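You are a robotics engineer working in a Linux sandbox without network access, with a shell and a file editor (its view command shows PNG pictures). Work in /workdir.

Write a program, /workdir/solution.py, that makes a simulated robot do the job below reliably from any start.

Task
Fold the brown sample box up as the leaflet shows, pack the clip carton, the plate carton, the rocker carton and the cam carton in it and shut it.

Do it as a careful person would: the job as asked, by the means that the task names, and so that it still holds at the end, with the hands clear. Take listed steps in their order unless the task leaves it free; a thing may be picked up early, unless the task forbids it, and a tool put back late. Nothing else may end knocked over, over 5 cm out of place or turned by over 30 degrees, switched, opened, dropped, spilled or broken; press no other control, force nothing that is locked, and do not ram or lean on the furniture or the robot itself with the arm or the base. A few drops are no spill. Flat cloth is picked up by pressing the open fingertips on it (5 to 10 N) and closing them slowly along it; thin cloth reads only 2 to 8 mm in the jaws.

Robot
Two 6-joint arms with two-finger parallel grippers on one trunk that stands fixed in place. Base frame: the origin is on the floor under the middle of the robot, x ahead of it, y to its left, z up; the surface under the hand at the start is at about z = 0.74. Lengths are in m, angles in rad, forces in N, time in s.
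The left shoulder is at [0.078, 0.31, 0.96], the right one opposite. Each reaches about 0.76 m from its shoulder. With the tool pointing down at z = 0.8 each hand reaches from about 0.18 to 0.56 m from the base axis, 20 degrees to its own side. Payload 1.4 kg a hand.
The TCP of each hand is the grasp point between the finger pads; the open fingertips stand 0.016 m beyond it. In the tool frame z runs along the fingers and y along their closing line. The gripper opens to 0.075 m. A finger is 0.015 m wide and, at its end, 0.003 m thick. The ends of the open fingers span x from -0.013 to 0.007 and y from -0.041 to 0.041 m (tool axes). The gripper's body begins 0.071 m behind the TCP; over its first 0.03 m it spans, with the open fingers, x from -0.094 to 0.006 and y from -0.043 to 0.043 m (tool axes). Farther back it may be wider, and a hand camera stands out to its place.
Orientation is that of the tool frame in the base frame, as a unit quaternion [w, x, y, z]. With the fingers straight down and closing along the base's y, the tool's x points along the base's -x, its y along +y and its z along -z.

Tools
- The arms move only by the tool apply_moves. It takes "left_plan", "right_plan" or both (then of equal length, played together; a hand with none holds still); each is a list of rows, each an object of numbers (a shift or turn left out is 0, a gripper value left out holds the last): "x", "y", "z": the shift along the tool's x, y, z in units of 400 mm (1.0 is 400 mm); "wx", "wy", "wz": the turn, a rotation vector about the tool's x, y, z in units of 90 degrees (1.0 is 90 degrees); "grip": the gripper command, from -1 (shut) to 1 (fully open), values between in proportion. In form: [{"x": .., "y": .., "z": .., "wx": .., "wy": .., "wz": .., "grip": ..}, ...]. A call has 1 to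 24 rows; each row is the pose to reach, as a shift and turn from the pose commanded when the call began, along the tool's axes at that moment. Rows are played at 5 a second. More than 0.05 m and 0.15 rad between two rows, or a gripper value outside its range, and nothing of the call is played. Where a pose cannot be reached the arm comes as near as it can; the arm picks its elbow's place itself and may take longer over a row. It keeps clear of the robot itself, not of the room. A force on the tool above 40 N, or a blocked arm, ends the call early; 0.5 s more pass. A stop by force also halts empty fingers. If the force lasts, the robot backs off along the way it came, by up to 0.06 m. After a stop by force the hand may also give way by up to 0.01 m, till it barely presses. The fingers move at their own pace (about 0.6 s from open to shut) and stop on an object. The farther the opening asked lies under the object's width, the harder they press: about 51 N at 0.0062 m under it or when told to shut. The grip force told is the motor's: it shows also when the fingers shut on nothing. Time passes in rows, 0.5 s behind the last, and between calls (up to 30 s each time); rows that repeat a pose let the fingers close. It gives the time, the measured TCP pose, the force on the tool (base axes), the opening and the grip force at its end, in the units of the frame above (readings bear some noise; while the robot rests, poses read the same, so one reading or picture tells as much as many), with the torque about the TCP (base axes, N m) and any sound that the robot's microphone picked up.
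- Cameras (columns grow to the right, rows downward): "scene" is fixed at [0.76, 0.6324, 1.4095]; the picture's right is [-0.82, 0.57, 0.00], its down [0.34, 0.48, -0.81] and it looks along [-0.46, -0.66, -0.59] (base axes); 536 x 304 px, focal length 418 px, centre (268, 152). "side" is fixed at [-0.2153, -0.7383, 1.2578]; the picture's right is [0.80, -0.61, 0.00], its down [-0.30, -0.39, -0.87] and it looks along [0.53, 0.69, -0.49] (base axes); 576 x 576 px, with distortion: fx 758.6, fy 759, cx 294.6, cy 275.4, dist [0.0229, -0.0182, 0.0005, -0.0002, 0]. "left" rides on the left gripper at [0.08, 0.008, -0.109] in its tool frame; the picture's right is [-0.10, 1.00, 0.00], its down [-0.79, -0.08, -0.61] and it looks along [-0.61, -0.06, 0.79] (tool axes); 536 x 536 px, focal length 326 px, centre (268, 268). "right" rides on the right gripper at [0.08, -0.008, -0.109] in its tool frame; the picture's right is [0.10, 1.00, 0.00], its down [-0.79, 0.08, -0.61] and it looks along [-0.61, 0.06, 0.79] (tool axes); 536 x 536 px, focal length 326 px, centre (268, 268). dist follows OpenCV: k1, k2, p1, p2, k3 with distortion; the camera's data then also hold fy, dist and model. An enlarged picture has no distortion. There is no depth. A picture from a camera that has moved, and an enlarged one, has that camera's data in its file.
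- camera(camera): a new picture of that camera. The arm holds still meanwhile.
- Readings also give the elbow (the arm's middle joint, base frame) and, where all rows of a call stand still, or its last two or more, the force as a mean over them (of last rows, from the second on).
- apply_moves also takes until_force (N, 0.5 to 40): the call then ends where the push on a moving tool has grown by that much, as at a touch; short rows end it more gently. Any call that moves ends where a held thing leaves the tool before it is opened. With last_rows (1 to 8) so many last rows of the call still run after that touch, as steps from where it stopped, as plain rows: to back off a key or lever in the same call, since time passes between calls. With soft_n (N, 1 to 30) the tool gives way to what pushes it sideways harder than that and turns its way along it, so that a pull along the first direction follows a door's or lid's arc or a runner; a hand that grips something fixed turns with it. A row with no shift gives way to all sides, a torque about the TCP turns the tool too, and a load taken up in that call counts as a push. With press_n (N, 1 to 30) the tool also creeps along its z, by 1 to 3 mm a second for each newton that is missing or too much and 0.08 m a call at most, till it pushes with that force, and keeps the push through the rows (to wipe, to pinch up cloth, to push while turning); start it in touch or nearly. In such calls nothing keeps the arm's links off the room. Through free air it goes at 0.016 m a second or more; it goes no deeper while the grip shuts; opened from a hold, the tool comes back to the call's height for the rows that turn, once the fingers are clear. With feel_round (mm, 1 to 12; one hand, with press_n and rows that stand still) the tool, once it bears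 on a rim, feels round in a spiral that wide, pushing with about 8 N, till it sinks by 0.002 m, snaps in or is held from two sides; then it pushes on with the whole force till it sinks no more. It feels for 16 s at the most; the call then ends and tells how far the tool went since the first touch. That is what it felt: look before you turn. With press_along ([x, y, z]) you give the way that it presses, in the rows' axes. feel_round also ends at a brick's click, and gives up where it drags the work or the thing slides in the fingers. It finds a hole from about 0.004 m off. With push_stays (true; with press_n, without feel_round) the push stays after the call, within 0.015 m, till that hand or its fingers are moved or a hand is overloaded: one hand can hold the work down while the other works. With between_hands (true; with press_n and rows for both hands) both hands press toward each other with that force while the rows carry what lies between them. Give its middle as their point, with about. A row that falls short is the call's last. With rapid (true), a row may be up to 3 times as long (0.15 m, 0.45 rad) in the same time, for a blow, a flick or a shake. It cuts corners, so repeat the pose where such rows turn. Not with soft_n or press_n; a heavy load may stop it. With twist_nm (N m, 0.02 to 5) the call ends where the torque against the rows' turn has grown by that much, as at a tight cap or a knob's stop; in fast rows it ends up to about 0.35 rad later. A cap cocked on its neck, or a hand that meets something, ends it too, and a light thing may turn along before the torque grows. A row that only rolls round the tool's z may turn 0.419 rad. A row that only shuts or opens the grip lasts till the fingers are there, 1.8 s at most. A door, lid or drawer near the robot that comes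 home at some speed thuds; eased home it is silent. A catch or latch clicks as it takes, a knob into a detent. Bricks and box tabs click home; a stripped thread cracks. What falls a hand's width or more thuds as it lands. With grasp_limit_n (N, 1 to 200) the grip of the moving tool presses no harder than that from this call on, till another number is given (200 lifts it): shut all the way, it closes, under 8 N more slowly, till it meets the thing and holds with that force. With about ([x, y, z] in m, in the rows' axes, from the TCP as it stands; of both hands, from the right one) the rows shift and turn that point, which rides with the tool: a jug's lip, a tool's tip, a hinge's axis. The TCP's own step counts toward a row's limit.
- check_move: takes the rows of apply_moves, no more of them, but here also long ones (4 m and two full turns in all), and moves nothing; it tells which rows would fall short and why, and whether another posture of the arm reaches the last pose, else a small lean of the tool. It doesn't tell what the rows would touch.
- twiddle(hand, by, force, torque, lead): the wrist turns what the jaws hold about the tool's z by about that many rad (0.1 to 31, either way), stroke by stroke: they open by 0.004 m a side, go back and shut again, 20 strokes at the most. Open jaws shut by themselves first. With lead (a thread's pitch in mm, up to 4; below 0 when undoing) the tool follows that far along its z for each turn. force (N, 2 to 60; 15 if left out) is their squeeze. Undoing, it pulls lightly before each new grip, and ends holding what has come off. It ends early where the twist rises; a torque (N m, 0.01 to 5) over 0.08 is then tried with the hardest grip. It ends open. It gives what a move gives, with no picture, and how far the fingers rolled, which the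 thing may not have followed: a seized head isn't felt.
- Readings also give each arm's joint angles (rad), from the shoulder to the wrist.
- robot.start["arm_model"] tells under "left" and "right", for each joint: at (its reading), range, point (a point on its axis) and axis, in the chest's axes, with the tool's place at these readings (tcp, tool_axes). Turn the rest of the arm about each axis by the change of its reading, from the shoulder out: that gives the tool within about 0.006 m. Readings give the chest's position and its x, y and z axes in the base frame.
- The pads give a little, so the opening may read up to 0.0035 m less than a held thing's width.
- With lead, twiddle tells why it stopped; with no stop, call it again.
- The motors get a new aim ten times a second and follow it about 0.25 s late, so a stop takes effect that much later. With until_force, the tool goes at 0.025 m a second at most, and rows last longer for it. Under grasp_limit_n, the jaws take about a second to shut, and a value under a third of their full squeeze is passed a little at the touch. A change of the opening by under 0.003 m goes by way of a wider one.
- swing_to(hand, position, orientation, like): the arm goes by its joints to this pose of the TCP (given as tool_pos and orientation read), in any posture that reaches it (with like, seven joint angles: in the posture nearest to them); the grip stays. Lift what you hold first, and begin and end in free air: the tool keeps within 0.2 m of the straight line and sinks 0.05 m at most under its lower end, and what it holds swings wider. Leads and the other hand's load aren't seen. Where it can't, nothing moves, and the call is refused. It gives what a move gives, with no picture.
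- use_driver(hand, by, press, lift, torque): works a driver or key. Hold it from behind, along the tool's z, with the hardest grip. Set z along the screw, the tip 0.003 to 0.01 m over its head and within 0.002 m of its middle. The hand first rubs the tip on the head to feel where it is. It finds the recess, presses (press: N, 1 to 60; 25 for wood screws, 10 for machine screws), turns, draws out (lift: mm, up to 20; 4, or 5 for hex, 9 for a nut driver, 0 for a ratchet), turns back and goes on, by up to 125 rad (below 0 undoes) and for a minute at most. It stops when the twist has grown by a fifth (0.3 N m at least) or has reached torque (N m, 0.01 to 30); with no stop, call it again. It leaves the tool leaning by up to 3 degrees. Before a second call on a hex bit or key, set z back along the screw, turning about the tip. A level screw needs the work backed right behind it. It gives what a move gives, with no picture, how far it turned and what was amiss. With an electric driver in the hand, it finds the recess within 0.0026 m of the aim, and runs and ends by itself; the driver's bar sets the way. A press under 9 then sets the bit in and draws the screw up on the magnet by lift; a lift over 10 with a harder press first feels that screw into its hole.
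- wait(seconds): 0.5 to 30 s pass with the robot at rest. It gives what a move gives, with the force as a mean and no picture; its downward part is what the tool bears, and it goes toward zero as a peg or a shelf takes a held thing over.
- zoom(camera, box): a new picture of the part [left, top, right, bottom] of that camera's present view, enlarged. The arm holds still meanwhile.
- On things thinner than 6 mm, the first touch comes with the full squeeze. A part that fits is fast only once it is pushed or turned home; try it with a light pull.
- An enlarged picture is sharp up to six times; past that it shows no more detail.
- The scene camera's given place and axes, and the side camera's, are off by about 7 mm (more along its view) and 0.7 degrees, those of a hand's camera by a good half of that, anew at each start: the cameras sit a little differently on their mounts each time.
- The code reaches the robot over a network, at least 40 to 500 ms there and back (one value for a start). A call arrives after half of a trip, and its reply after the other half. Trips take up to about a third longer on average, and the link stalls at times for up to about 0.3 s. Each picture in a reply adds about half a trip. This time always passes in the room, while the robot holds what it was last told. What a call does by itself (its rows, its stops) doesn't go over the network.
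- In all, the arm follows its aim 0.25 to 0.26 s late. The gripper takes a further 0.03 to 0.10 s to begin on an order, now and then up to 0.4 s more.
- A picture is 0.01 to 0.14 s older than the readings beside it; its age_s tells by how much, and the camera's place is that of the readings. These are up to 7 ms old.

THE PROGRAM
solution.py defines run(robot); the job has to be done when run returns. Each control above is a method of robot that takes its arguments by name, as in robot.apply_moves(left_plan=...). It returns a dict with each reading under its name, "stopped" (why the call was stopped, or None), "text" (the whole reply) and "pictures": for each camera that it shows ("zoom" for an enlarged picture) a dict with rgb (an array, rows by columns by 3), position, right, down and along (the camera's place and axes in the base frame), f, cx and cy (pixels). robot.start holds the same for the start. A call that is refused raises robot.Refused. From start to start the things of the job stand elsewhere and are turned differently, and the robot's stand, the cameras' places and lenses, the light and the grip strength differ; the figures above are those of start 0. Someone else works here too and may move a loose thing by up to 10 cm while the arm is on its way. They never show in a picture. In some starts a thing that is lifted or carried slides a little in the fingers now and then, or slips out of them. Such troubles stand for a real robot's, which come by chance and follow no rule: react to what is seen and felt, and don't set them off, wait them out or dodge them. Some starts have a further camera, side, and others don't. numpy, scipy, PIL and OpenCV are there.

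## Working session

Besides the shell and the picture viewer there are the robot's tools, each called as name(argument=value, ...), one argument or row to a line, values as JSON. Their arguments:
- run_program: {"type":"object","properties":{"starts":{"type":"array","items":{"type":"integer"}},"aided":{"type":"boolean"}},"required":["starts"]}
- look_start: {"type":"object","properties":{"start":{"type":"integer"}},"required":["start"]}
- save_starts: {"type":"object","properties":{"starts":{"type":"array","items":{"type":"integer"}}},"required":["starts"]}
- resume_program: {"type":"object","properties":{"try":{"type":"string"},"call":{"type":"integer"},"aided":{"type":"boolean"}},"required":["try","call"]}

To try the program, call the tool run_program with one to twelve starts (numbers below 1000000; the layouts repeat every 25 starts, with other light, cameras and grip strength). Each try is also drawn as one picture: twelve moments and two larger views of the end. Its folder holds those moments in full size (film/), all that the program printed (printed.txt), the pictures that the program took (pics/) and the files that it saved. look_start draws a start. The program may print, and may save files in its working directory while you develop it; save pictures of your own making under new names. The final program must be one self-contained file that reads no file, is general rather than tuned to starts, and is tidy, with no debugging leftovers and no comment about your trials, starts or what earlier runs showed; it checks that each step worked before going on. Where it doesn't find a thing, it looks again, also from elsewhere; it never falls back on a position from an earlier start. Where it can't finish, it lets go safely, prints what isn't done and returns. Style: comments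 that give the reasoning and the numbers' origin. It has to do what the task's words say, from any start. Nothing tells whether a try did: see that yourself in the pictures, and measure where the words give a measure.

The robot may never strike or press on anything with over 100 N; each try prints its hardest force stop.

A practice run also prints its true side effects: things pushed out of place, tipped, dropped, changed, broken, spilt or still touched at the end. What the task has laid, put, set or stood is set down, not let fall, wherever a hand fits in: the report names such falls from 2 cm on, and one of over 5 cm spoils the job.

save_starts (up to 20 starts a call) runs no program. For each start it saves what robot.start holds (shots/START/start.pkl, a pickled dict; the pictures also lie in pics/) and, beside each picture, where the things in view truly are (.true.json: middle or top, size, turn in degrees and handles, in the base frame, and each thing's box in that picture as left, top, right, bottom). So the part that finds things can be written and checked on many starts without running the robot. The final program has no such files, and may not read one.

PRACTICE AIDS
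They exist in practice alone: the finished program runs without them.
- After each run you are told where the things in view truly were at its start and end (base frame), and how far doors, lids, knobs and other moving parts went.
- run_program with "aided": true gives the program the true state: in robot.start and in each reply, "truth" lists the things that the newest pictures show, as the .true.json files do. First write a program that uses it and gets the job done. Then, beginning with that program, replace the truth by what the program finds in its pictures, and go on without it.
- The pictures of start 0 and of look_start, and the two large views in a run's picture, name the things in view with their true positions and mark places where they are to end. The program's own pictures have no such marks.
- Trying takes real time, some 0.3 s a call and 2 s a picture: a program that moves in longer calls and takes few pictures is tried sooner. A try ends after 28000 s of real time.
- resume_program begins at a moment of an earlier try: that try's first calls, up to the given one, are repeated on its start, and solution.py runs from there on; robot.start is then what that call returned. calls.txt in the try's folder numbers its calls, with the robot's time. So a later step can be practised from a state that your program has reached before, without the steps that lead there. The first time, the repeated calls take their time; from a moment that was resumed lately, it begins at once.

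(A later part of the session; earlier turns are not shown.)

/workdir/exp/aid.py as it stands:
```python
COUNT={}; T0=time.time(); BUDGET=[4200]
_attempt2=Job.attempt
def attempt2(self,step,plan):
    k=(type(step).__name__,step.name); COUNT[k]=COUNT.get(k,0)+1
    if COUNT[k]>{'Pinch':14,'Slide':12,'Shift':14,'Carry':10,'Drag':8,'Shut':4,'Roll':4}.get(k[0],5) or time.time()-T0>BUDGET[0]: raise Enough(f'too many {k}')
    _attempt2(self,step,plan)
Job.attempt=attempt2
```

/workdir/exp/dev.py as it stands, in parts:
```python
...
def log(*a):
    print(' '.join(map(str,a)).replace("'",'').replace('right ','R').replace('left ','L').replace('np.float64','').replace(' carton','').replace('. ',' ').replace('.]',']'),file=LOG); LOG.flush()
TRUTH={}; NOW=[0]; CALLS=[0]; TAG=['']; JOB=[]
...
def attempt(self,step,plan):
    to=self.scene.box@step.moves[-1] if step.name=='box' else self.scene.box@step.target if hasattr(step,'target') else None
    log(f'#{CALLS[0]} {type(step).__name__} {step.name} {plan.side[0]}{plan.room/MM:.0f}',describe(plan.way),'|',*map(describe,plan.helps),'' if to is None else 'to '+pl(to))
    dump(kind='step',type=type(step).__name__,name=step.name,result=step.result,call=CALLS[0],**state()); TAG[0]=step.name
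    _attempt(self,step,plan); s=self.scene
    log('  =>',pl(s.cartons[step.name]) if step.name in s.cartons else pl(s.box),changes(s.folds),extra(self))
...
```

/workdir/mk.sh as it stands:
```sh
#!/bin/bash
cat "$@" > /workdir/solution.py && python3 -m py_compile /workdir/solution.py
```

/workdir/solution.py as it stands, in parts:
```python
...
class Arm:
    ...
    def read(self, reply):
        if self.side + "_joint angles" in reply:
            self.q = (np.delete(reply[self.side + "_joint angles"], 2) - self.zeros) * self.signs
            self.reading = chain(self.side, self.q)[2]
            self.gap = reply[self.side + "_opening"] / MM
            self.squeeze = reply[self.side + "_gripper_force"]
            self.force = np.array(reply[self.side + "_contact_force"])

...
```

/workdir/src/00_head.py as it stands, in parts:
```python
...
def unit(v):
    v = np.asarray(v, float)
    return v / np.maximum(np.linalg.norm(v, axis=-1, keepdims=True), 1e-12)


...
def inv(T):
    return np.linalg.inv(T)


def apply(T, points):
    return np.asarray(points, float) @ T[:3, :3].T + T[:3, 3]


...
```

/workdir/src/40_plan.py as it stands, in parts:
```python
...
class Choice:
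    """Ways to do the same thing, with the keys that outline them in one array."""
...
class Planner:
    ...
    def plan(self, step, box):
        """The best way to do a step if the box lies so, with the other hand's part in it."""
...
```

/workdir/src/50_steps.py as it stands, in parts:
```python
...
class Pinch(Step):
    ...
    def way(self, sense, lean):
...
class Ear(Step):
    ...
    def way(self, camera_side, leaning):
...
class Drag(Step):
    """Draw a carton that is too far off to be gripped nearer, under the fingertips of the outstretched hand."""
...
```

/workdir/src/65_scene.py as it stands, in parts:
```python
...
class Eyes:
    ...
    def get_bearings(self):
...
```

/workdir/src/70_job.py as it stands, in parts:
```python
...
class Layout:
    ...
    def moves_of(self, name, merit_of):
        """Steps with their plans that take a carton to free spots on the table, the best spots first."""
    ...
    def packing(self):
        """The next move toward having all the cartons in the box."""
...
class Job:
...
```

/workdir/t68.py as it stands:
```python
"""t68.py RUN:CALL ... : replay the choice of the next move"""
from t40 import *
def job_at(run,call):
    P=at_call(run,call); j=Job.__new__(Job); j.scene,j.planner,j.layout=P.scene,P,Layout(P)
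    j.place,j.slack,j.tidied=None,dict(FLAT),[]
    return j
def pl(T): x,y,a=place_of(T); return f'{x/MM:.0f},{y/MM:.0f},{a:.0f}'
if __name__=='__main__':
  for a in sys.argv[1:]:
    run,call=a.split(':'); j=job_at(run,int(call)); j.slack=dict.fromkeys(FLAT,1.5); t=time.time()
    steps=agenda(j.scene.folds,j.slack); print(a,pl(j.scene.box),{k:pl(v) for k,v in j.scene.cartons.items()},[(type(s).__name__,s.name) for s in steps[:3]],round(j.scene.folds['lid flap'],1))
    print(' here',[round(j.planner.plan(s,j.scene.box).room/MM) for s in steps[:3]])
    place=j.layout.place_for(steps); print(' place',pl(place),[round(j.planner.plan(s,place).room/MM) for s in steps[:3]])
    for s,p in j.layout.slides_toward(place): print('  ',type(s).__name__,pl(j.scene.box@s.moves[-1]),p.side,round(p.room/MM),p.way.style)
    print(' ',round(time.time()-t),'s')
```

```bash
cd /workdir && mkdir -p old/src_v16 && cp src/*.py old/src_v16/ && cat > exp/v.py <<'EOF'

def work(self):
    self.eyes.get_bearings(); s=self.scene; c=s.cartons['clip carton'][:3,3]
    for n in('plate carton','rocker carton'):
        m=next(self.layout.moves_of(n,lambda p:np.minimum(np.linalg.norm(p-c,axis=1),.35)),None)
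        if m: self.attempt(*m)
    n='clip carton'
    for _ in range(2):
        c=s.cartons[n]; spot=c[:3,3]+.06*unit((-1,.1,0)); st=Drag(s.folds,n,inv(s.box)@c,apply(inv(s.box),spot),s.box)
        if _==0: st.choice=Choice([w for w in st.choice.ways if w.style[-1]<4])
        p=self.planner.plan(st,s.box); log('X',pl(c),p.room,p.way and p.way.style)
        if p.room>0: self.attempt(st,p); log('X',TRUTH[n]['centre'])
Job.work=work
Job.finish=lambda self: None
EOF
./mk.sh src/*.py exp/dev.py exp/aid.py exp/v.py; cat > t100.py <<'EOF'
from t68 import *
for call in (876,940):
    j=job_at('100_start454',call); st,p=j.layout.packing(); print(type(st).__name__,p.side,p.room,p.way.style,pl(j.scene.box@getattr(st,'target',st.moves[-1])))
EOF
python3 t100.py
```

```text
Drag right 0.007186992646530541 ('right', 0, 85, 60, 3.5) 495,70,-7
Drag right 0.012904984051505392 ('right', -12, -65, 60, 3.5) 510,-140,-6
```

run_program(
  starts=[454,479],
  aided=true,
)

```text
start 454: the program ran to its end; ended at 180 s after 146 calls; force stops 0; side effects: none; picture: runs/101_start454/film.png
truly, at the start (base frame, m): brown sample box middle [0.409, -0.086, 0.741], turned 156.0 degrees; clip carton middle [0.741, -0.04, 0.75], turned 171.0 degrees; brown sample box inside top [0.409, -0.088, 0.743], turned 156.0 degrees; plate carton middle [0.606, 0.015, 0.75], turned 131.0 degrees; rocker carton middle [0.612, -0.086, 0.75], turned -23.0 degrees; cam carton middle [0.654, 0.162, 0.75], turned -26.0 degrees; brown sample box back wall middle [0.369, -0.177, 0.741], turned to -0.0 degrees (shut 90.0, open 0.0); brown sample box right front ear middle [0.361, 0.047, 0.741], turned to -0.0 degrees (shut 90.0, open 0.0); brown sample box lid middle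 [0.33, -0.262, 0.741], turned to 0.0 degrees (shut 90.0, open 0.0); brown sample box left back ear middle [0.459, -0.217, 0.741], turned to 0.0 degrees (shut 90.0, open 0.0); brown sample box left lid wing middle [0.41, -0.302, 0.741], turned to 0.0 degrees (shut 90.0, open 0.0); brown sample box right back ear middle [0.279, -0.135, 0.741], turned to 0.0 degrees (shut 90.0, open 0.0); brown sample box right lid wing middle [0.247, -0.228, 0.741], turned to 0.0 degrees (shut 90.0, open 0.0); brown sample box left side middle [0.5, -0.127, 0.741], turned to 0.0 degrees (shut 90.0, open 0.0); brown sample box right side middle [0.319, -0.045, 0.741], turned to 0.0 degrees (shut 90.0, open 0.0); brown sample box wall top middle [0.461, 0.028, 0.741], turned to -0.0 degrees (shut 90.0, open 0.0)
truly, at the end (base frame, m): brown sample box middle [0.392, -0.086, 0.742], turned 159.0 degrees; clip carton middle [0.624, -0.032, 0.75], turned 168.0 degrees; brown sample box inside top [0.391, -0.087, 0.743], turned 159.0 degrees; plate carton middle [0.319, -0.455, 0.75], turned 136.0 degrees; rocker carton middle [0.57, -0.026, 0.75], turned -12.0 degrees; cam carton middle [0.654, 0.162, 0.75], turned -26.0 degrees; brown sample box left side middle [0.485, -0.121, 0.742], turned to -0.0 degrees (shut 90.0, open 0.0); brown sample box left front ear middle [0.52, -0.025, 0.742], turned to 0.0 degrees (shut 90.0, open 0.0); brown sample box left back ear middle [0.449, -0.213, 0.742], turned to 0.0 degrees (shut 90.0, open 0.0); brown sample box front wall middle [0.427, 0.007, 0.742], turned to 0.0 degrees (shut 90.0, open 0.0); brown sample box right front ear middle [0.335, 0.044, 0.742], turned to 0.0 degrees (shut 90.0, open 0.0); brown sample box wall top middle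 [0.436, 0.031, 0.742], turned to -0.0 degrees (shut 90.0, open 0.0); leaflet middle [0.592, -0.336, 0.873], turned -140.0 degrees; brown sample box inner wall middle [0.445, 0.055, 0.742], turned to -0.0 degrees (shut 90.0, open 0.0); brown sample box back wall middle [0.357, -0.179, 0.742], turned to -0.0 degrees (shut 90.0, open 0.0); brown sample box right side middle [0.299, -0.051, 0.742], turned to -0.0 degrees (shut 90.0, open 0.0)
truly, parts that move: brown sample box back wall turns from 90 (shut) to 0 (open) degrees: -0 at the start, -0 to -0 on the way, -0 at the end; brown sample box right front ear turns from 90 (shut) to 0 (open) degrees: -0 at the start, -0 to -0 on the way, 0 at the end; brown sample box lid turns from 90 (shut) to 0 (open) degrees: 0 at the start, 0 to 0 on the way, 0 at the end; brown sample box left back ear turns from 90 (shut) to 0 (open) degrees: 0 at the start, 0 to 0 on the way, 0 at the end; brown sample box left lid wing turns from 90 (shut) to 0 (open) degrees: 0 at the start, 0 to 0 on the way, 0 at the end; brown sample box right back ear turns from 90 (shut) to 0 (open) degrees: 0 at the start, 0 to 0 on the way, 0 at the end; brown sample box right lid wing turns from 90 (shut) to 0 (open) degrees: 0 at the start, 0 to 0 on the way, 0 at the end; brown sample box left side turns from 90 (shut) to 0 (open) degrees: 0 at the start, 0 to 0 on the way, -0 at the end
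Setback at the rocker carton: the fingers did not get to their place (down)

start 479: the program ran to its end; ended at 197 s after 145 calls; force stops 0; side effects: none; picture: runs/101_start479/film.png
truly, at the start (base frame, m): brown sample box middle [0.409, -0.086, 0.741], turned 156.0 degrees; clip carton middle [0.741, -0.04, 0.75], turned 171.0 degrees; brown sample box inside top [0.409, -0.088, 0.743], turned 156.0 degrees; plate carton middle [0.606, 0.015, 0.75], turned 131.0 degrees; rocker carton middle [0.612, -0.086, 0.75], turned -23.0 degrees; cam carton middle [0.654, 0.162, 0.75], turned -26.0 degrees; brown sample box back wall middle [0.369, -0.177, 0.741], turned to -0.0 degrees (shut 90.0, open 0.0); brown sample box right back ear middle [0.279, -0.135, 0.741], turned to 0.0 degrees (shut 90.0, open 0.0); brown sample box right front ear middle [0.361, 0.047, 0.741], turned to -0.0 degrees (shut 90.0, open 0.0); brown sample box lid middle [0.33, -0.262, 0.741], turned to 0.0 degrees (shut 90.0, open 0.0); brown sample box left back ear middle [0.459, -0.217, 0.741], turned to 0.0 degrees (shut 90.0, open 0.0); brown sample box right side middle [0.319, -0.045, 0.741], turned to 0.0 degrees (shut 90.0, open 0.0); brown sample box right lid wing middle [0.247, -0.228, 0.741], turned to 0.0 degrees (shut 90.0, open 0.0); brown sample box left side middle [0.5, -0.127, 0.741], turned to 0.0 degrees (shut 90.0, open 0.0); brown sample box left lid wing middle [0.41, -0.302, 0.741], turned to 0.0 degrees (shut 90.0, open 0.0); brown sample box inner wall middle [0.472, 0.051, 0.741], turned to 0.0 degrees (shut 90.0, open 0.0)
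truly, at the end (base frame, m): brown sample box middle [0.409, -0.086, 0.741], turned 156.0 degrees; clip carton middle [0.628, -0.031, 0.75], turned 171.0 degrees; brown sample box inside top [0.409, -0.088, 0.743], turned 156.0 degrees; plate carton middle [0.32, -0.457, 0.75], turned 1.0 degrees; rocker carton middle [0.522, 0.127, 0.75], turned 46.0 degrees; cam carton middle [0.654, 0.162, 0.75], turned -26.0 degrees; brown sample box left side middle [0.5, -0.127, 0.741], turned to 0.0 degrees (shut 90.0, open 0.0); brown sample box left front ear middle [0.542, -0.035, 0.741], turned to -0.0 degrees (shut 90.0, open 0.0); brown sample box left back ear middle [0.459, -0.217, 0.741], turned to 0.0 degrees (shut 90.0, open 0.0); brown sample box front wall middle [0.45, 0.004, 0.741], turned to -0.0 degrees (shut 90.0, open 0.0); brown sample box wall top middle [0.461, 0.028, 0.741], turned to -0.0 degrees (shut 90.0, open 0.0); brown sample box inner wall middle [0.472, 0.051, 0.741], turned to 0.0 degrees (shut 90.0, open 0.0); brown sample box back wall middle [0.369, -0.177, 0.741], turned to -0.0 degrees (shut 90.0, open 0.0); leaflet middle [0.592, -0.336, 0.873], turned -140.0 degrees; brown sample box right side middle [0.319, -0.045, 0.741], turned to 0.0 degrees (shut 90.0, open 0.0); brown sample box right front ear middle [0.361, 0.047, 0.741], turned to -0.0 degrees (shut 90.0, open 0.0)
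truly, parts that move: brown sample box back wall turns from 90 (shut) to 0 (open) degrees: -0 at the start, -0 to -0 on the way, -0 at the end; brown sample box right back ear turns from 90 (shut) to 0 (open) degrees: 0 at the start, 0 to 0 on the way, 0 at the end; brown sample box right front ear turns from 90 (shut) to 0 (open) degrees: -0 at the start, -0 to -0 on the way, -0 at the end; brown sample box lid turns from 90 (shut) to 0 (open) degrees: 0 at the start, 0 to 0 on the way, 0 at the end; brown sample box left back ear turns from 90 (shut) to 0 (open) degrees: 0 at the start, 0 to 0 on the way, 0 at the end; brown sample box right side turns from 90 (shut) to 0 (open) degrees: 0 at the start, 0 to 0 on the way, 0 at the end; brown sample box right lid wing turns from 90 (shut) to 0 (open) degrees: 0 at the start, 0 to 0 on the way, 0 at the end; brown sample box left side turns from 90 (shut) to 0 (open) degrees: 0 at the start, 0 to 0 on the way, 0 at the end
```

```bash
cd /workdir && ./mk.sh src/*.py && wc solution.py && python3 -c "import ast;ast.parse(open('solution.py').read());print('ok')" && grep -n -i -E "open\(|pickle|truth|savez|imwrite" solution.py | head; cat mk.sh
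```

```text
  2738  17831 141111 solution.py
ok
#!/bin/bash
cat "$@" > /workdir/solution.py && python3 -m py_compile /workdir/solution.py
```

run_program(
  starts=[312,313,314,315,316,317,318,319,320,321,322,323],
)

```text
start 312: the program ran to its end; ended at 1798 s after 927 calls; force stops 0; side effects: none; picture: runs/102_start312/film.png
truly, at the start (base frame, m): brown sample box middle [0.263, 0.242, 0.741], turned 180.0 degrees; clip carton middle [0.426, 0.407, 0.75], turned 130.0 degrees; brown sample box inside top [0.263, 0.24, 0.743], turned 180.0 degrees; plate carton middle [0.455, 0.228, 0.75], turned 55.0 degrees; rocker carton middle [0.545, 0.504, 0.75], turned -163.0 degrees; cam carton middle [0.289, 0.506, 0.75], turned -24.0 degrees; brown sample box lid middle [0.262, 0.049, 0.741], turned to 0.0 degrees (shut 90.0, open 0.0); brown sample box left lid wing middle [0.351, 0.045, 0.741], turned to 0.0 degrees (shut 90.0, open 0.0); brown sample box lid flap middle [0.261, -0.041, 0.741], turned to 0.0 degrees (shut 90.0, open 0.0); brown sample box right lid wing middle [0.173, 0.046, 0.741], turned to 0.0 degrees (shut 90.0, open 0.0); brown sample box back wall middle [0.262, 0.143, 0.741], turned to -0.0 degrees (shut 90.0, open 0.0); brown sample box left back ear middle [0.361, 0.143, 0.741], turned to 0.0 degrees (shut 90.0, open 0.0); brown sample box right back ear middle [0.163, 0.144, 0.741], turned to 0.0 degrees (shut 90.0, open 0.0); brown sample box inner wall middle [0.264, 0.393, 0.741], turned to 0.0 degrees (shut 90.0, open 0.0); brown sample box wall top middle [0.264, 0.367, 0.741], turned to -0.0 degrees (shut 90.0, open 0.0); brown sample box left front ear middle [0.363, 0.343, 0.741], turned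 to -0.0 degrees (shut 90.0, open 0.0)
truly, at the end (base frame, m): brown sample box middle [0.378, 0.005, 0.741], turned -172.0 degrees; clip carton middle [0.352, -0.031, 0.753], turned -172.0 degrees; brown sample box inside top [0.378, 0.003, 0.743], turned -172.0 degrees; plate carton middle [0.416, -0.026, 0.753], turned 7.0 degrees; rocker carton middle [0.338, 0.026, 0.753], turned -172.0 degrees; cam carton middle [0.409, 0.035, 0.753], turned -172.0 degrees; rocker middle [0.405, 0.603, 0.747], turned -84.0 degrees; brown sample box wall top middle [0.368, 0.077, 0.787], turned to 89.6 degrees (shut 90.0, open 0.0); brown sample box front wall middle [0.368, 0.081, 0.764], turned to 89.3 degrees (shut 90.0, open 0.0); dimmer knob middle [0.33, 0.65, 0.747], turned -90.0 degrees; brown sample box right front ear middle [0.321, 0.071, 0.764], turned to 89.6 degrees (shut 90.0, open 0.0); cap nut middle [0.265, 0.65, 0.748], turned -90.0 degrees; brown sample box inner wall middle [0.369, 0.074, 0.764], turned to 89.5 degrees (shut 90.0, open 0.0); brown sample box left front ear middle [0.416, 0.084, 0.764], turned to 89.6 degrees (shut 90.0, open 0.0); brown sample box lid flap middle [0.37, 0.069, 0.765], turned to 85.8 degrees (shut 90.0, open 0.0); brown sample box back wall middle [0.388, -0.072, 0.764], turned to 87.5 degrees (shut 90.0, open 0.0)
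truly, parts that move: brown sample box lid turns from 90 (shut) to 0 (open) degrees: 0 at the start, -3.1 to 93.8 on the way, 93.8 at the end; brown sample box left lid wing turns from 90 (shut) to 0 (open) degrees: 0 at the start, 0 to 98.5 on the way, 90 at the end; brown sample box lid flap turns from 90 (shut) to 0 (open) degrees: 0 at the start, 0 to 108.3 on the way, 85.8 at the end; brown sample box right lid wing turns from 90 (shut) to 0 (open) degrees: 0 at the start, 0 to 112.2 on the way, 91 at the end; brown sample box back wall turns from 90 (shut) to 0 (open) degrees: -0 at the start, -0.2 to 87.5 on the way, 87.5 at the end; brown sample box left back ear turns from 90 (shut) to 0 (open) degrees: 0 at the start, -1.1 to 172 on the way, 89.4 at the end; brown sample box right back ear turns from 90 (shut) to 0 (open) degrees: 0 at the start, 0 to 172 on the way, 89.4 at the end; brown sample box inner wall turns from 90 (shut) to 0 (open) degrees: 0 at the start, 0 to 119.1 on the way, 89.5 at the end
The box is folded, packed and shut.

start 313: the program ran to its end; ended at 1814 s after 1001 calls; force stops 0; side effects: none; picture: runs/102_start313/film.png
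truly, at the start (base frame, m): brown sample box middle [0.391, -0.2, 0.741], turned -177.0 degrees; clip carton middle [0.417, 0.218, 0.75], turned -76.0 degrees; brown sample box inside top [0.391, -0.201, 0.743], turned -177.0 degrees; plate carton middle [0.458, 0.067, 0.75], turned 16.0 degrees; rocker carton middle [0.572, 0.124, 0.75], turned -51.0 degrees; cam carton middle [0.33, 0.174, 0.75], turned -157.0 degrees; brown sample box right front ear middle [0.286, -0.104, 0.741], turned to -0.0 degrees (shut 90.0, open 0.0); brown sample box front wall middle [0.385, -0.101, 0.741], turned to -0.0 degrees (shut 90.0, open 0.0); brown sample box wall top middle [0.384, -0.075, 0.741], turned to 0.0 degrees (shut 90.0, open 0.0); brown sample box inner wall middle [0.382, -0.049, 0.741], turned to 0.0 degrees (shut 90.0, open 0.0); brown sample box right side middle [0.292, -0.205, 0.741], turned to 0.0 degrees (shut 90.0, open 0.0); brown sample box left front ear middle [0.484, -0.092, 0.741], turned to -0.0 degrees (shut 90.0, open 0.0); brown sample box left side middle [0.49, -0.194, 0.741], turned to 0.0 degrees (shut 90.0, open 0.0); brown sample box right back ear middle [0.298, -0.304, 0.741], turned to 0.0 degrees (shut 90.0, open 0.0); brown sample box back wall middle [0.397, -0.299, 0.741], turned to -0.0 degrees (shut 90.0, open 0.0); cap nut middle [0.365, 0.35, 0.748], turned -90.0 degrees
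truly, at the end (base frame, m): brown sample box middle [0.388, -0.182, 0.741], turned -159.0 degrees; clip carton middle [0.353, -0.169, 0.753], turned -161.0 degrees; brown sample box inside top [0.389, -0.184, 0.743], turned -159.0 degrees; plate carton middle [0.408, -0.149, 0.753], turned 22.0 degrees; rocker carton middle [0.374, -0.224, 0.753], turned -159.0 degrees; cam carton middle [0.429, -0.208, 0.753], turned -159.0 degrees; cap nut middle [0.365, 0.35, 0.748], turned -90.0 degrees; brown sample box right back ear middle [0.366, -0.268, 0.764], turned to 91.0 degrees (shut 90.0, open 0.0); dimmer knob middle [0.43, 0.35, 0.747], turned -90.0 degrees; lamp lens middle [0.43, 0.41, 0.746], turned -90.0 degrees; brown sample box back wall middle [0.416, -0.255, 0.764], turned to 88.5 degrees (shut 90.0, open 0.0); brown sample box right lid wing middle [0.323, -0.211, 0.766], turned to 91.1 degrees (shut 90.0, open 0.0); brown sample box right side middle [0.317, -0.209, 0.764], turned to 89.5 degrees (shut 90.0, open 0.0); brown sample box lid middle [0.391, -0.188, 0.783], turned to 93.9 degrees (shut 90.0, open 0.0); brown sample box left back ear middle [0.462, -0.232, 0.764], turned to 91.1 degrees (shut 90.0, open 0.0); rocker middle [0.505, 0.359, 0.747], turned -94.0 degrees
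truly, parts that move: brown sample box right front ear turns from 90 (shut) to 0 (open) degrees: -0 at the start, -0.2 to 169.5 on the way, 89.6 at the end; brown sample box front wall turns from 90 (shut) to 0 (open) degrees: -0 at the start, -0.2 to 93.8 on the way, 89.3 at the end; brown sample box wall top turns from 90 (shut) to 0 (open) degrees: 0 at the start, -0.2 to 91.2 on the way, 89.8 at the end; brown sample box inner wall turns from 90 (shut) to 0 (open) degrees: 0 at the start, -0.1 to 109.3 on the way, 89.3 at the end; brown sample box right side turns from 90 (shut) to 0 (open) degrees: 0 at the start, 0 to 107.9 on the way, 89.5 at the end; brown sample box left front ear turns from 90 (shut) to 0 (open) degrees: -0 at the start, -0.8 to 166.2 on the way, 89.6 at the end; brown sample box left side turns from 90 (shut) to 0 (open) degrees: 0 at the start, 0 to 117.1 on the way, 89.5 at the end; brown sample box right back ear turns from 90 (shut) to 0 (open) degrees: 0 at the start, -0.2 to 172 on the way, 91 at the end
Setback at the cam carton: the cam carton is not in the jaws
The box is folded, packed and shut.

start 314: the program ran to its end; ended at 1741 s after 1001 calls; force stops 0; side effects: none; picture: runs/102_start314/film.png
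truly, at the start (base frame, m): brown sample box middle [0.347, -0.128, 0.741], turned 142.0 degrees; clip carton middle [0.693, 0.122, 0.75], turned -35.0 degrees; brown sample box inside top [0.346, -0.129, 0.743], turned 142.0 degrees; plate carton middle [0.598, 0.25, 0.75], turned 102.0 degrees; rocker carton middle [0.634, -0.027, 0.75], turned -162.0 degrees; cam carton middle [0.454, 0.073, 0.75], turned -49.0 degrees; brown sample box right side middle [0.27, -0.066, 0.741], turned to 0.0 degrees (shut 90.0, open 0.0); brown sample box right back ear middle [0.209, -0.144, 0.741], turned to 0.0 degrees (shut 90.0, open 0.0); brown sample box right front ear middle [0.333, 0.013, 0.741], turned to -0.0 degrees (shut 90.0, open 0.0); brown sample box back wall middle [0.286, -0.206, 0.741], turned to -0.0 degrees (shut 90.0, open 0.0); brown sample box front wall middle [0.409, -0.05, 0.741], turned to -0.0 degrees (shut 90.0, open 0.0); brown sample box wall top middle [0.425, -0.03, 0.741], turned to -0.0 degrees (shut 90.0, open 0.0); brown sample box inner wall middle [0.441, -0.009, 0.741], turned to 0.0 degrees (shut 90.0, open 0.0); brown sample box right lid wing middle [0.156, -0.227, 0.741], turned to 0.0 degrees (shut 90.0, open 0.0); brown sample box left side middle [0.425, -0.189, 0.741], turned to 0.0 degrees (shut 90.0, open 0.0); brown sample box lid middle [0.228, -0.28, 0.741], turned to 0.0 degrees (shut 90.0, open 0.0)
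truly, at the end (base frame, m): brown sample box middle [0.362, 0.069, 0.741], turned -165.0 degrees; clip carton middle [0.403, 0.04, 0.753], turned 16.0 degrees; brown sample box inside top [0.363, 0.067, 0.743], turned -165.0 degrees; plate carton middle [0.383, 0.1, 0.753], turned 18.0 degrees; rocker carton middle [0.322, 0.081, 0.753], turned -165.0 degrees; cam carton middle [0.341, 0.027, 0.753], turned 16.0 degrees; leaflet middle [0.537, -0.311, 0.873], turned -134.0 degrees; brown sample box wall top middle [0.343, 0.14, 0.786], turned to 91.0 degrees (shut 90.0, open 0.0); brown sample box left front ear middle [0.389, 0.152, 0.764], turned to 89.6 degrees (shut 90.0, open 0.0); brown sample box front wall middle [0.342, 0.143, 0.764], turned to 89.3 degrees (shut 90.0, open 0.0); brown sample box inner wall middle [0.344, 0.136, 0.764], turned to 88.1 degrees (shut 90.0, open 0.0); brown sample box lid flap middle [0.345, 0.132, 0.763], turned to 85.7 degrees (shut 90.0, open 0.0); brown sample box right front ear middle [0.297, 0.127, 0.764], turned to 89.6 degrees (shut 90.0, open 0.0); brown sample box lid middle [0.364, 0.062, 0.784], turned to 94.1 degrees (shut 90.0, open 0.0); brown sample box left side middle [0.436, 0.089, 0.764], turned to 89.5 degrees (shut 90.0, open 0.0); brown sample box left lid wing middle [0.433, 0.084, 0.767], turned to 90.3 degrees (shut 90.0, open 0.0)
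truly, parts that move: brown sample box right side turns from 90 (shut) to 0 (open) degrees: 0 at the start, 0 to 106.4 on the way, 89.5 at the end; brown sample box right back ear turns from 90 (shut) to 0 (open) degrees: 0 at the start, 0 to 172 on the way, 89.4 at the end; brown sample box right front ear turns from 90 (shut) to 0 (open) degrees: -0 at the start, -0 to 168.5 on the way, 89.6 at the end; brown sample box back wall turns from 90 (shut) to 0 (open) degrees: -0 at the start, -0.5 to 88 on the way, 88 at the end; brown sample box front wall turns from 90 (shut) to 0 (open) degrees: -0 at the start, -0.1 to 94 on the way, 89.3 at the end; brown sample box wall top turns from 90 (shut) to 0 (open) degrees: -0 at the start, -0.1 to 96.9 on the way, 91 at the end; brown sample box inner wall turns from 90 (shut) to 0 (open) degrees: 0 at the start, -0.1 to 109.1 on the way, 88.1 at the end; brown sample box right lid wing turns from 90 (shut) to 0 (open) degrees: 0 at the start, 0 to 103.4 on the way, 90.1 at the end
The box is folded, packed and shut.

start 315: the program ran to its end; ended at 2111 s after 1111 calls; force stops 0; side effects: none; picture: runs/102_start315/film.png
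truly, at the start (base frame, m): brown sample box middle [0.287, -0.12, 0.741], turned 123.0 degrees; clip carton middle [0.455, 0.035, 0.75], turned 109.0 degrees; brown sample box inside top [0.286, -0.12, 0.743], turned 123.0 degrees; plate carton middle [0.548, 0.073, 0.75], turned 143.0 degrees; rocker carton middle [0.631, 0.092, 0.75], turned -37.0 degrees; cam carton middle [0.56, -0.068, 0.75], turned 140.0 degrees; brown sample box left side middle [0.342, -0.202, 0.741], turned to 0.0 degrees (shut 90.0, open 0.0); brown sample box back wall middle [0.204, -0.174, 0.741], turned to -0.0 degrees (shut 90.0, open 0.0); brown sample box left back ear middle [0.259, -0.256, 0.741], turned to 0.0 degrees (shut 90.0, open 0.0); brown sample box front wall middle [0.371, -0.065, 0.741], turned to -0.0 degrees (shut 90.0, open 0.0); brown sample box left front ear middle [0.427, -0.147, 0.741], turned to -0.0 degrees (shut 90.0, open 0.0); brown sample box right side middle [0.233, -0.037, 0.741], turned to 0.0 degrees (shut 90.0, open 0.0); brown sample box right back ear middle [0.151, -0.091, 0.741], turned to 0.0 degrees (shut 90.0, open 0.0); brown sample box lid middle [0.126, -0.225, 0.741], turned to 0.0 degrees (shut 90.0, open 0.0); brown sample box wall top middle [0.392, -0.051, 0.741], turned to -0.0 degrees (shut 90.0, open 0.0); brown sample box left lid wing middle [0.172, -0.301, 0.741], turned to 0.0 degrees (shut 90.0, open 0.0)
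truly, at the end (base frame, m): brown sample box middle [0.321, 0.011, 0.741], turned 179.0 degrees; clip carton middle [0.291, 0.035, 0.753], turned -1.0 degrees; brown sample box inside top [0.321, 0.009, 0.743], turned 179.0 degrees; plate carton middle [0.357, -0.023, 0.753], turned 180.0 degrees; rocker carton middle [0.358, 0.033, 0.753], turned -1.0 degrees; cam carton middle [0.29, -0.025, 0.753], turned 0.0 degrees; leaflet middle [0.504, -0.333, 0.873], turned -133.0 degrees; brown sample box wall top middle [0.322, 0.085, 0.787], turned to 89.1 degrees (shut 90.0, open 0.0); brown sample box front wall middle [0.322, 0.088, 0.764], turned to 89.3 degrees (shut 90.0, open 0.0); brown sample box inner wall middle [0.322, 0.081, 0.764], turned to 90.0 degrees (shut 90.0, open 0.0); brown sample box left front ear middle [0.37, 0.084, 0.764], turned to 89.6 degrees (shut 90.0, open 0.0); brown sample box lid flap middle [0.322, 0.077, 0.765], turned to 85.9 degrees (shut 90.0, open 0.0); brown sample box back wall middle [0.32, -0.066, 0.764], turned to 87.7 degrees (shut 90.0, open 0.0); brown sample box left back ear middle [0.371, -0.063, 0.764], turned to 90.0 degrees (shut 90.0, open 0.0); cap nut middle [0.612, 0.308, 0.748], turned -135.0 degrees; cap nut middle [0.654, 0.35, 0.748], turned -135.0 degrees
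truly, parts that move: brown sample box left side turns from 90 (shut) to 0 (open) degrees: 0 at the start, 0 to 108.9 on the way, 89.4 at the end; brown sample box back wall turns from 90 (shut) to 0 (open) degrees: -0 at the start, -0.4 to 87.7 on the way, 87.7 at the end; brown sample box left back ear turns from 90 (shut) to 0 (open) degrees: 0 at the start, 0 to 172 on the way, 90 at the end; brown sample box front wall turns from 90 (shut) to 0 (open) degrees: -0 at the start, -0.7 to 93.5 on the way, 89.3 at the end; brown sample box left front ear turns from 90 (shut) to 0 (open) degrees: -0 at the start, -0 to 166.7 on the way, 89.6 at the end; brown sample box right side turns from 90 (shut) to 0 (open) degrees: 0 at the start, 0 to 116.3 on the way, 89.4 at the end; brown sample box right back ear turns from 90 (shut) to 0 (open) degrees: 0 at the start, 0 to 171.2 on the way, 90 at the end; brown sample box lid turns from 90 (shut) to 0 (open) degrees: 0 at the start, -1.2 to 93.8 on the way, 93.8 at the end
Setback at the left back ear: the box has been moved
The box is folded, packed and shut.

start 316: the program ran to its end; ended at 1855 s after 1104 calls; force stops 0; side effects: none; picture: runs/102_start316/film.png
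truly, at the start (base frame, m): brown sample box middle [0.306, -0.087, 0.741], turned 120.0 degrees; clip carton middle [0.566, 0.257, 0.75], turned 39.0 degrees; brown sample box inside top [0.305, -0.088, 0.743], turned 120.0 degrees; plate carton middle [0.496, 0.146, 0.75], turned 88.0 degrees; rocker carton middle [0.654, -0.031, 0.75], turned 163.0 degrees; cam carton middle [0.387, 0.129, 0.75], turned 162.0 degrees; brown sample box left side middle [0.356, -0.173, 0.741], turned to 0.0 degrees (shut 90.0, open 0.0); brown sample box front wall middle [0.392, -0.037, 0.741], turned to -0.0 degrees (shut 90.0, open 0.0); brown sample box back wall middle [0.221, -0.137, 0.741], turned to -0.0 degrees (shut 90.0, open 0.0); brown sample box right side middle [0.256, -0.001, 0.741], turned to 0.0 degrees (shut 90.0, open 0.0); brown sample box wall top middle [0.415, -0.024, 0.741], turned to -0.0 degrees (shut 90.0, open 0.0); brown sample box left front ear middle [0.444, -0.122, 0.741], turned to -0.0 degrees (shut 90.0, open 0.0); brown sample box left back ear middle [0.271, -0.222, 0.741], turned to 0.0 degrees (shut 90.0, open 0.0); brown sample box inner wall middle [0.437, -0.011, 0.741], turned to 0.0 degrees (shut 90.0, open 0.0); brown sample box right front ear middle [0.345, 0.05, 0.741], turned to -0.0 degrees (shut 90.0, open 0.0); brown sample box right back ear middle [0.171, -0.051, 0.741], turned to 0.0 degrees (shut 90.0, open 0.0)
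truly, at the end (base frame, m): brown sample box middle [0.376, 0.061, 0.741], turned -173.0 degrees; clip carton middle [0.418, 0.027, 0.753], turned 7.0 degrees; brown sample box inside top [0.377, 0.06, 0.743], turned -173.0 degrees; plate carton middle [0.359, 0.025, 0.753], turned -172.0 degrees; rocker carton middle [0.348, 0.084, 0.753], turned 6.0 degrees; cam carton middle [0.407, 0.088, 0.753], turned -171.0 degrees; leaflet middle [0.476, -0.314, 0.873], turned -130.0 degrees; brown sample box wall top middle [0.367, 0.134, 0.787], turned to 90.0 degrees (shut 90.0, open 0.0); brown sample box front wall middle [0.366, 0.138, 0.764], turned to 89.3 degrees (shut 90.0, open 0.0); brown sample box right front ear middle [0.319, 0.128, 0.764], turned to 89.6 degrees (shut 90.0, open 0.0); brown sample box inner wall middle [0.367, 0.131, 0.764], turned to 89.1 degrees (shut 90.0, open 0.0); brown sample box left front ear middle [0.414, 0.14, 0.764], turned to 89.6 degrees (shut 90.0, open 0.0); brown sample box lid flap middle [0.368, 0.126, 0.764], turned to 85.2 degrees (shut 90.0, open 0.0); brown sample box lid middle [0.377, 0.054, 0.784], turned to 94.4 degrees (shut 90.0, open 0.0); cap nut middle [0.612, 0.308, 0.748], turned -135.0 degrees; brown sample box right side middle [0.3, 0.051, 0.764], turned to 89.5 degrees (shut 90.0, open 0.0)
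truly, parts that move: brown sample box left side turns from 90 (shut) to 0 (open) degrees: 0 at the start, 0 to 110.7 on the way, 89.9 at the end; brown sample box front wall turns from 90 (shut) to 0 (open) degrees: -0 at the start, -0.1 to 93.3 on the way, 89.3 at the end; brown sample box back wall turns from 90 (shut) to 0 (open) degrees: -0 at the start, -0.5 to 87.3 on the way, 87.3 at the end; brown sample box right side turns from 90 (shut) to 0 (open) degrees: 0 at the start, 0 to 111.7 on the way, 89.5 at the end; brown sample box wall top turns from 90 (shut) to 0 (open) degrees: -0 at the start, -0.1 to 91.2 on the way, 90 at the end; brown sample box left front ear turns from 90 (shut) to 0 (open) degrees: -0 at the start, -1 to 164.6 on the way, 89.6 at the end; brown sample box left back ear turns from 90 (shut) to 0 (open) degrees: 0 at the start, -0.9 to 172 on the way, 89.5 at the end; brown sample box inner wall turns from 90 (shut) to 0 (open) degrees: 0 at the start, 0 to 124.3 on the way, 89.1 at the end
The box is folded, packed and shut.

start 317: the program ran to its end; ended at 2309 s after 1307 calls; force stops 0; side effects: none; picture: runs/102_start317/film.png
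truly, at the start (base frame, m): brown sample box middle [0.362, -0.13, 0.741], turned 109.0 degrees; clip carton middle [0.672, -0.092, 0.75], turned 47.0 degrees; brown sample box inside top [0.36, -0.131, 0.743], turned 109.0 degrees; plate carton middle [0.589, -0.076, 0.75], turned 131.0 degrees; rocker carton middle [0.701, 0.075, 0.75], turned -40.0 degrees; cam carton middle [0.6, 0.084, 0.75], turned 87.0 degrees; brown sample box back wall middle [0.268, -0.162, 0.741], turned to -0.0 degrees (shut 90.0, open 0.0); brown sample box left back ear middle [0.3, -0.255, 0.741], turned to 0.0 degrees (shut 90.0, open 0.0); brown sample box right side middle [0.33, -0.036, 0.741], turned to -0.0 degrees (shut 90.0, open 0.0); brown sample box right front ear middle [0.427, -0.004, 0.741], turned to -0.0 degrees (shut 90.0, open 0.0); brown sample box lid middle [0.179, -0.192, 0.741], turned to -0.0 degrees (shut 90.0, open 0.0); brown sample box left side middle [0.394, -0.224, 0.741], turned to -0.0 degrees (shut 90.0, open 0.0); brown sample box right back ear middle [0.237, -0.068, 0.741], turned to 0.0 degrees (shut 90.0, open 0.0); brown sample box left lid wing middle [0.205, -0.277, 0.741], turned to 0.0 degrees (shut 90.0, open 0.0); brown sample box right lid wing middle [0.148, -0.108, 0.741], turned to 0.0 degrees (shut 90.0, open 0.0); brown sample box front wall middle [0.456, -0.098, 0.741], turned to -0.0 degrees (shut 90.0, open 0.0)
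truly, at the end (base frame, m): brown sample box middle [0.476, 0.033, 0.741], turned -154.0 degrees; clip carton middle [0.518, 0.02, 0.753], turned 24.0 degrees; brown sample box inside top [0.477, 0.032, 0.743], turned -154.0 degrees; plate carton middle [0.466, -0.007, 0.753], turned -154.0 degrees; rocker carton middle [0.493, 0.073, 0.753], turned 28.0 degrees; cam carton middle [0.438, 0.043, 0.753], turned 25.0 degrees; leaflet middle [0.476, -0.45, 0.873], turned -145.0 degrees; brown sample box wall top middle [0.444, 0.1, 0.787], turned to 90.0 degrees (shut 90.0, open 0.0); brown sample box front wall middle [0.443, 0.103, 0.764], turned to 89.3 degrees (shut 90.0, open 0.0); brown sample box left front ear middle [0.488, 0.121, 0.764], turned to 89.6 degrees (shut 90.0, open 0.0); brown sample box inner wall middle [0.446, 0.096, 0.764], turned to 89.1 degrees (shut 90.0, open 0.0); brown sample box right front ear middle [0.401, 0.079, 0.764], turned to 89.6 degrees (shut 90.0, open 0.0); brown sample box lid flap middle [0.448, 0.092, 0.765], turned to 85.6 degrees (shut 90.0, open 0.0); brown sample box lid middle [0.479, 0.027, 0.785], turned to 94.0 degrees (shut 90.0, open 0.0); brown sample box left side middle [0.545, 0.067, 0.764], turned to 89.5 degrees (shut 90.0, open 0.0); brown sample box right side middle [0.407, 0.0, 0.764], turned to 89.4 degrees (shut 90.0, open 0.0)
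truly, parts that move: brown sample box back wall turns from 90 (shut) to 0 (open) degrees: -0 at the start, -0.3 to 87.3 on the way, 87.3 at the end; brown sample box left back ear turns from 90 (shut) to 0 (open) degrees: 0 at the start, 0 to 172 on the way, 90 at the end; brown sample box right side turns from 90 (shut) to 0 (open) degrees: -0 at the start, -0 to 102.2 on the way, 89.4 at the end; brown sample box right front ear turns from 90 (shut) to 0 (open) degrees: -0 at the start, -0.3 to 168.1 on the way, 89.6 at the end; brown sample box lid turns from 90 (shut) to 0 (open) degrees: -0 at the start, -2.1 to 94 on the way, 94 at the end; brown sample box left side turns from 90 (shut) to 0 (open) degrees: -0 at the start, -0 to 111.8 on the way, 89.5 at the end; brown sample box right back ear turns from 90 (shut) to 0 (open) degrees: 0 at the start, -0.3 to 172 on the way, 89.4 at the end; brown sample box left lid wing turns from 90 (shut) to 0 (open) degrees: 0 at the start, 0 to 113.8 on the way, 88.9 at the end
The box is folded, packed and shut.

start 318: the program ran to its end; ended at 1903 s after 1244 calls; force stops 3, the hardest at 46 N; side effects: none; picture: runs/102_start318/film.png
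truly, at the start (base frame, m): brown sample box middle [0.269, -0.16, 0.741], turned 107.0 degrees; clip carton middle [0.497, 0.141, 0.75], turned -170.0 degrees; brown sample box inside top [0.268, -0.16, 0.743], turned 107.0 degrees; plate carton middle [0.576, 0.069, 0.75], turned 51.0 degrees; rocker carton middle [0.381, 0.095, 0.75], turned -169.0 degrees; cam carton middle [0.457, -0.018, 0.75], turned 41.0 degrees; brown sample box right front ear middle [0.338, -0.035, 0.741], turned to -0.0 degrees (shut 90.0, open 0.0); brown sample box front wall middle [0.364, -0.131, 0.741], turned to -0.0 degrees (shut 90.0, open 0.0); brown sample box left side middle [0.298, -0.255, 0.741], turned to 0.0 degrees (shut 90.0, open 0.0); brown sample box right side middle [0.24, -0.065, 0.741], turned to 0.0 degrees (shut 90.0, open 0.0); brown sample box wall top middle [0.389, -0.123, 0.741], turned to 0.0 degrees (shut 90.0, open 0.0); brown sample box back wall middle [0.174, -0.188, 0.741], turned to -0.0 degrees (shut 90.0, open 0.0); brown sample box left front ear middle [0.395, -0.225, 0.741], turned to -0.0 degrees (shut 90.0, open 0.0); brown sample box inner wall middle [0.413, -0.116, 0.741], turned to 0.0 degrees (shut 90.0, open 0.0); leaflet middle [0.488, -0.309, 0.873], turned -137.0 degrees; brown sample box left back ear middle [0.203, -0.283, 0.741], turned to 0.0 degrees (shut 90.0, open 0.0)
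truly, at the end (base frame, m): brown sample box middle [0.541, 0.146, 0.741], turned -161.0 degrees; clip carton middle [0.581, 0.126, 0.753], turned -161.0 degrees; brown sample box inside top [0.541, 0.144, 0.743], turned -161.0 degrees; plate carton middle [0.521, 0.102, 0.753], turned 19.0 degrees; rocker carton middle [0.504, 0.157, 0.753], turned -162.0 degrees; cam carton middle [0.225, -0.442, 0.75], turned -2.0 degrees; leaflet middle [0.489, -0.312, 0.873], turned -136.0 degrees; brown sample box right front ear middle [0.471, 0.2, 0.764], turned to 89.6 degrees (shut 90.0, open 0.0); brown sample box wall top middle [0.517, 0.216, 0.787], turned to 87.0 degrees (shut 90.0, open 0.0); brown sample box front wall middle [0.516, 0.219, 0.764], turned to 89.4 degrees (shut 90.0, open 0.0); brown sample box inner wall middle [0.518, 0.212, 0.765], turned to 92.1 degrees (shut 90.0, open 0.0); brown sample box left front ear middle [0.562, 0.231, 0.764], turned to 89.6 degrees (shut 90.0, open 0.0); brown sample box right side middle [0.468, 0.121, 0.764], turned to 89.5 degrees (shut 90.0, open 0.0); cap nut middle [0.612, 0.308, 0.748], turned -135.0 degrees; cap nut middle [0.654, 0.35, 0.748], turned -135.0 degrees; brown sample box left side middle [0.613, 0.171, 0.764], turned to 89.7 degrees (shut 90.0, open 0.0)
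truly, parts that move: brown sample box right front ear turns from 90 (shut) to 0 (open) degrees: -0 at the start, -0.6 to 168.2 on the way, 89.6 at the end; brown sample box front wall turns from 90 (shut) to 0 (open) degrees: -0 at the start, -0.3 to 99.5 on the way, 89.4 at the end; brown sample box left side turns from 90 (shut) to 0 (open) degrees: 0 at the start, 0 to 119.4 on the way, 89.7 at the end; brown sample box right side turns from 90 (shut) to 0 (open) degrees: 0 at the start, 0 to 116.4 on the way, 89.5 at the end; brown sample box wall top turns from 90 (shut) to 0 (open) degrees: 0 at the start, 0 to 89 on the way, 87 at the end; brown sample box back wall turns from 90 (shut) to 0 (open) degrees: -0 at the start, -0.8 to 23.3 on the way, 23.3 at the end; brown sample box left front ear turns from 90 (shut) to 0 (open) degrees: -0 at the start, -0 to 165.5 on the way, 89.6 at the end; brown sample box inner wall turns from 90 (shut) to 0 (open) degrees: 0 at the start, -0.5 to 122.1 on the way, 92.1 at the end
Setback at the front wall: stopped in row 3 (left hand): the force on the tool passed its limit at 44 N (the readings are from after the stop); the commanded pose is now the measured one
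Setback at the front wall: stopped in row 3 (left hand): the force on the tool passed its limit at 42 N (the readings are from after the stop); the commanded pose is now the measured one
Setback at the front wall: stopped in row 3 (left hand): the force on the tool passed its limit at 46 N (the readings are from after the stop); the commanded pose is now the measured one
Setback at the front wall: the front wall is not in the jaws
Setback at the rocker carton: the rocker carton is not in the jaws
Setback at the cam carton: the fingers did not get to their place (down)
Setback: out of reach: cam carton
Setback: out of reach: cam carton
Setback: out of reach: cam carton
Setback: out of reach: cam carton
Setback: out of reach: cam carton
Setback: out of reach: cam carton
Not done: the cam carton is not packed; the lid is not folded home

start 319: the program ran to its end; ended at 1903 s after 992 calls; force stops 1, the hardest at 40 N; side effects: none; picture: runs/102_start319/film.png
truly, at the start (base frame, m): brown sample box middle [0.29, -0.101, 0.741], turned 121.0 degrees; clip carton middle [0.6, 0.234, 0.75], turned 161.0 degrees; brown sample box inside top [0.289, -0.102, 0.743], turned 121.0 degrees; plate carton middle [0.503, 0.085, 0.75], turned 7.0 degrees; rocker carton middle [0.567, 0.145, 0.75], turned 55.0 degrees; cam carton middle [0.437, 0.171, 0.75], turned 115.0 degrees; brown sample box right side middle [0.24, -0.016, 0.741], turned to 0.0 degrees (shut 90.0, open 0.0); brown sample box right front ear middle [0.328, 0.036, 0.741], turned to -0.0 degrees (shut 90.0, open 0.0); brown sample box back wall middle [0.205, -0.152, 0.741], turned to -0.0 degrees (shut 90.0, open 0.0); brown sample box right back ear middle [0.155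, -0.066, 0.741], turned to 0.0 degrees (shut 90.0, open 0.0); brown sample box front wall middle [0.376, -0.051, 0.741], turned to -0.0 degrees (shut 90.0, open 0.0); brown sample box wall top middle [0.398, -0.037, 0.741], turned to -0.0 degrees (shut 90.0, open 0.0); brown sample box left side middle [0.341, -0.186, 0.741], turned to 0.0 degrees (shut 90.0, open 0.0); brown sample box inner wall middle [0.42, -0.024, 0.741], turned to 0.0 degrees (shut 90.0, open 0.0); brown sample box left back ear middle [0.256, -0.236, 0.741], turned to 0.0 degrees (shut 90.0, open 0.0); brown sample box left front ear middle [0.428, -0.135, 0.741], turned to -0.0 degrees (shut 90.0, open 0.0)
truly, at the end (base frame, m): brown sample box middle [0.359, 0.005, 0.741], turned -179.0 degrees; clip carton middle [0.394, 0.029, 0.753], turned -179.0 degrees; brown sample box inside top [0.359, 0.004, 0.743], turned -179.0 degrees; plate carton middle [0.327, -0.029, 0.753], turned 1.0 degrees; rocker carton middle [0.326, 0.03, 0.753], turned -179.0 degrees; cam carton middle [0.388, -0.028, 0.753], turned 1.0 degrees; leaflet middle [0.471, -0.345, 0.873], turned -138.0 degrees; brown sample box wall top middle [0.358, 0.079, 0.786], turned to 93.3 degrees (shut 90.0, open 0.0); brown sample box front wall middle [0.358, 0.082, 0.764], turned to 89.4 degrees (shut 90.0, open 0.0); brown sample box right front ear middle [0.31, 0.078, 0.764], turned to 89.6 degrees (shut 90.0, open 0.0); brown sample box inner wall middle [0.358, 0.075, 0.764], turned to 85.8 degrees (shut 90.0, open 0.0); brown sample box lid flap middle [0.358, 0.071, 0.764], turned to 85.1 degrees (shut 90.0, open 0.0); brown sample box left front ear middle [0.406, 0.08, 0.764], turned to 89.6 degrees (shut 90.0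, open 0.0); brown sample box back wall middle [0.361, -0.072, 0.764], turned to 87.3 degrees (shut 90.0, open 0.0); brown sample box right back ear middle [0.309, -0.069, 0.764], turned to 89.4 degrees (shut 90.0, open 0.0); cap nut middle [0.612, 0.308, 0.748], turned -135.0 degrees
truly, parts that move: brown sample box right side turns from 90 (shut) to 0 (open) degrees: 0 at the start, 0 to 116.4 on the way, 89.6 at the end; brown sample box right front ear turns from 90 (shut) to 0 (open) degrees: -0 at the start, -0 to 167.5 on the way, 89.6 at the end; brown sample box back wall turns from 90 (shut) to 0 (open) degrees: -0 at the start, -0.5 to 87.3 on the way, 87.3 at the end; brown sample box right back ear turns from 90 (shut) to 0 (open) degrees: 0 at the start, 0 to 172 on the way, 89.4 at the end; brown sample box front wall turns from 90 (shut) to 0 (open) degrees: -0 at the start, -0.1 to 94.1 on the way, 89.4 at the end; brown sample box wall top turns from 90 (shut) to 0 (open) degrees: -0 at the start, -0.1 to 93.9 on the way, 93.3 at the end; brown sample box left side turns from 90 (shut) to 0 (open) degrees: 0 at the start, 0 to 109.5 on the way, 89.8 at the end; brown sample box inner wall turns from 90 (shut) to 0 (open) degrees: 0 at the start, 0 to 107.3 on the way, 85.8 at the end
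Setback at the right lid wing: stopped in row 4 (right hand): the force on the tool passed its limit at 40 N (the readings are from after the stop); the commanded pose is now the measured one
The box is folded, packed and shut.

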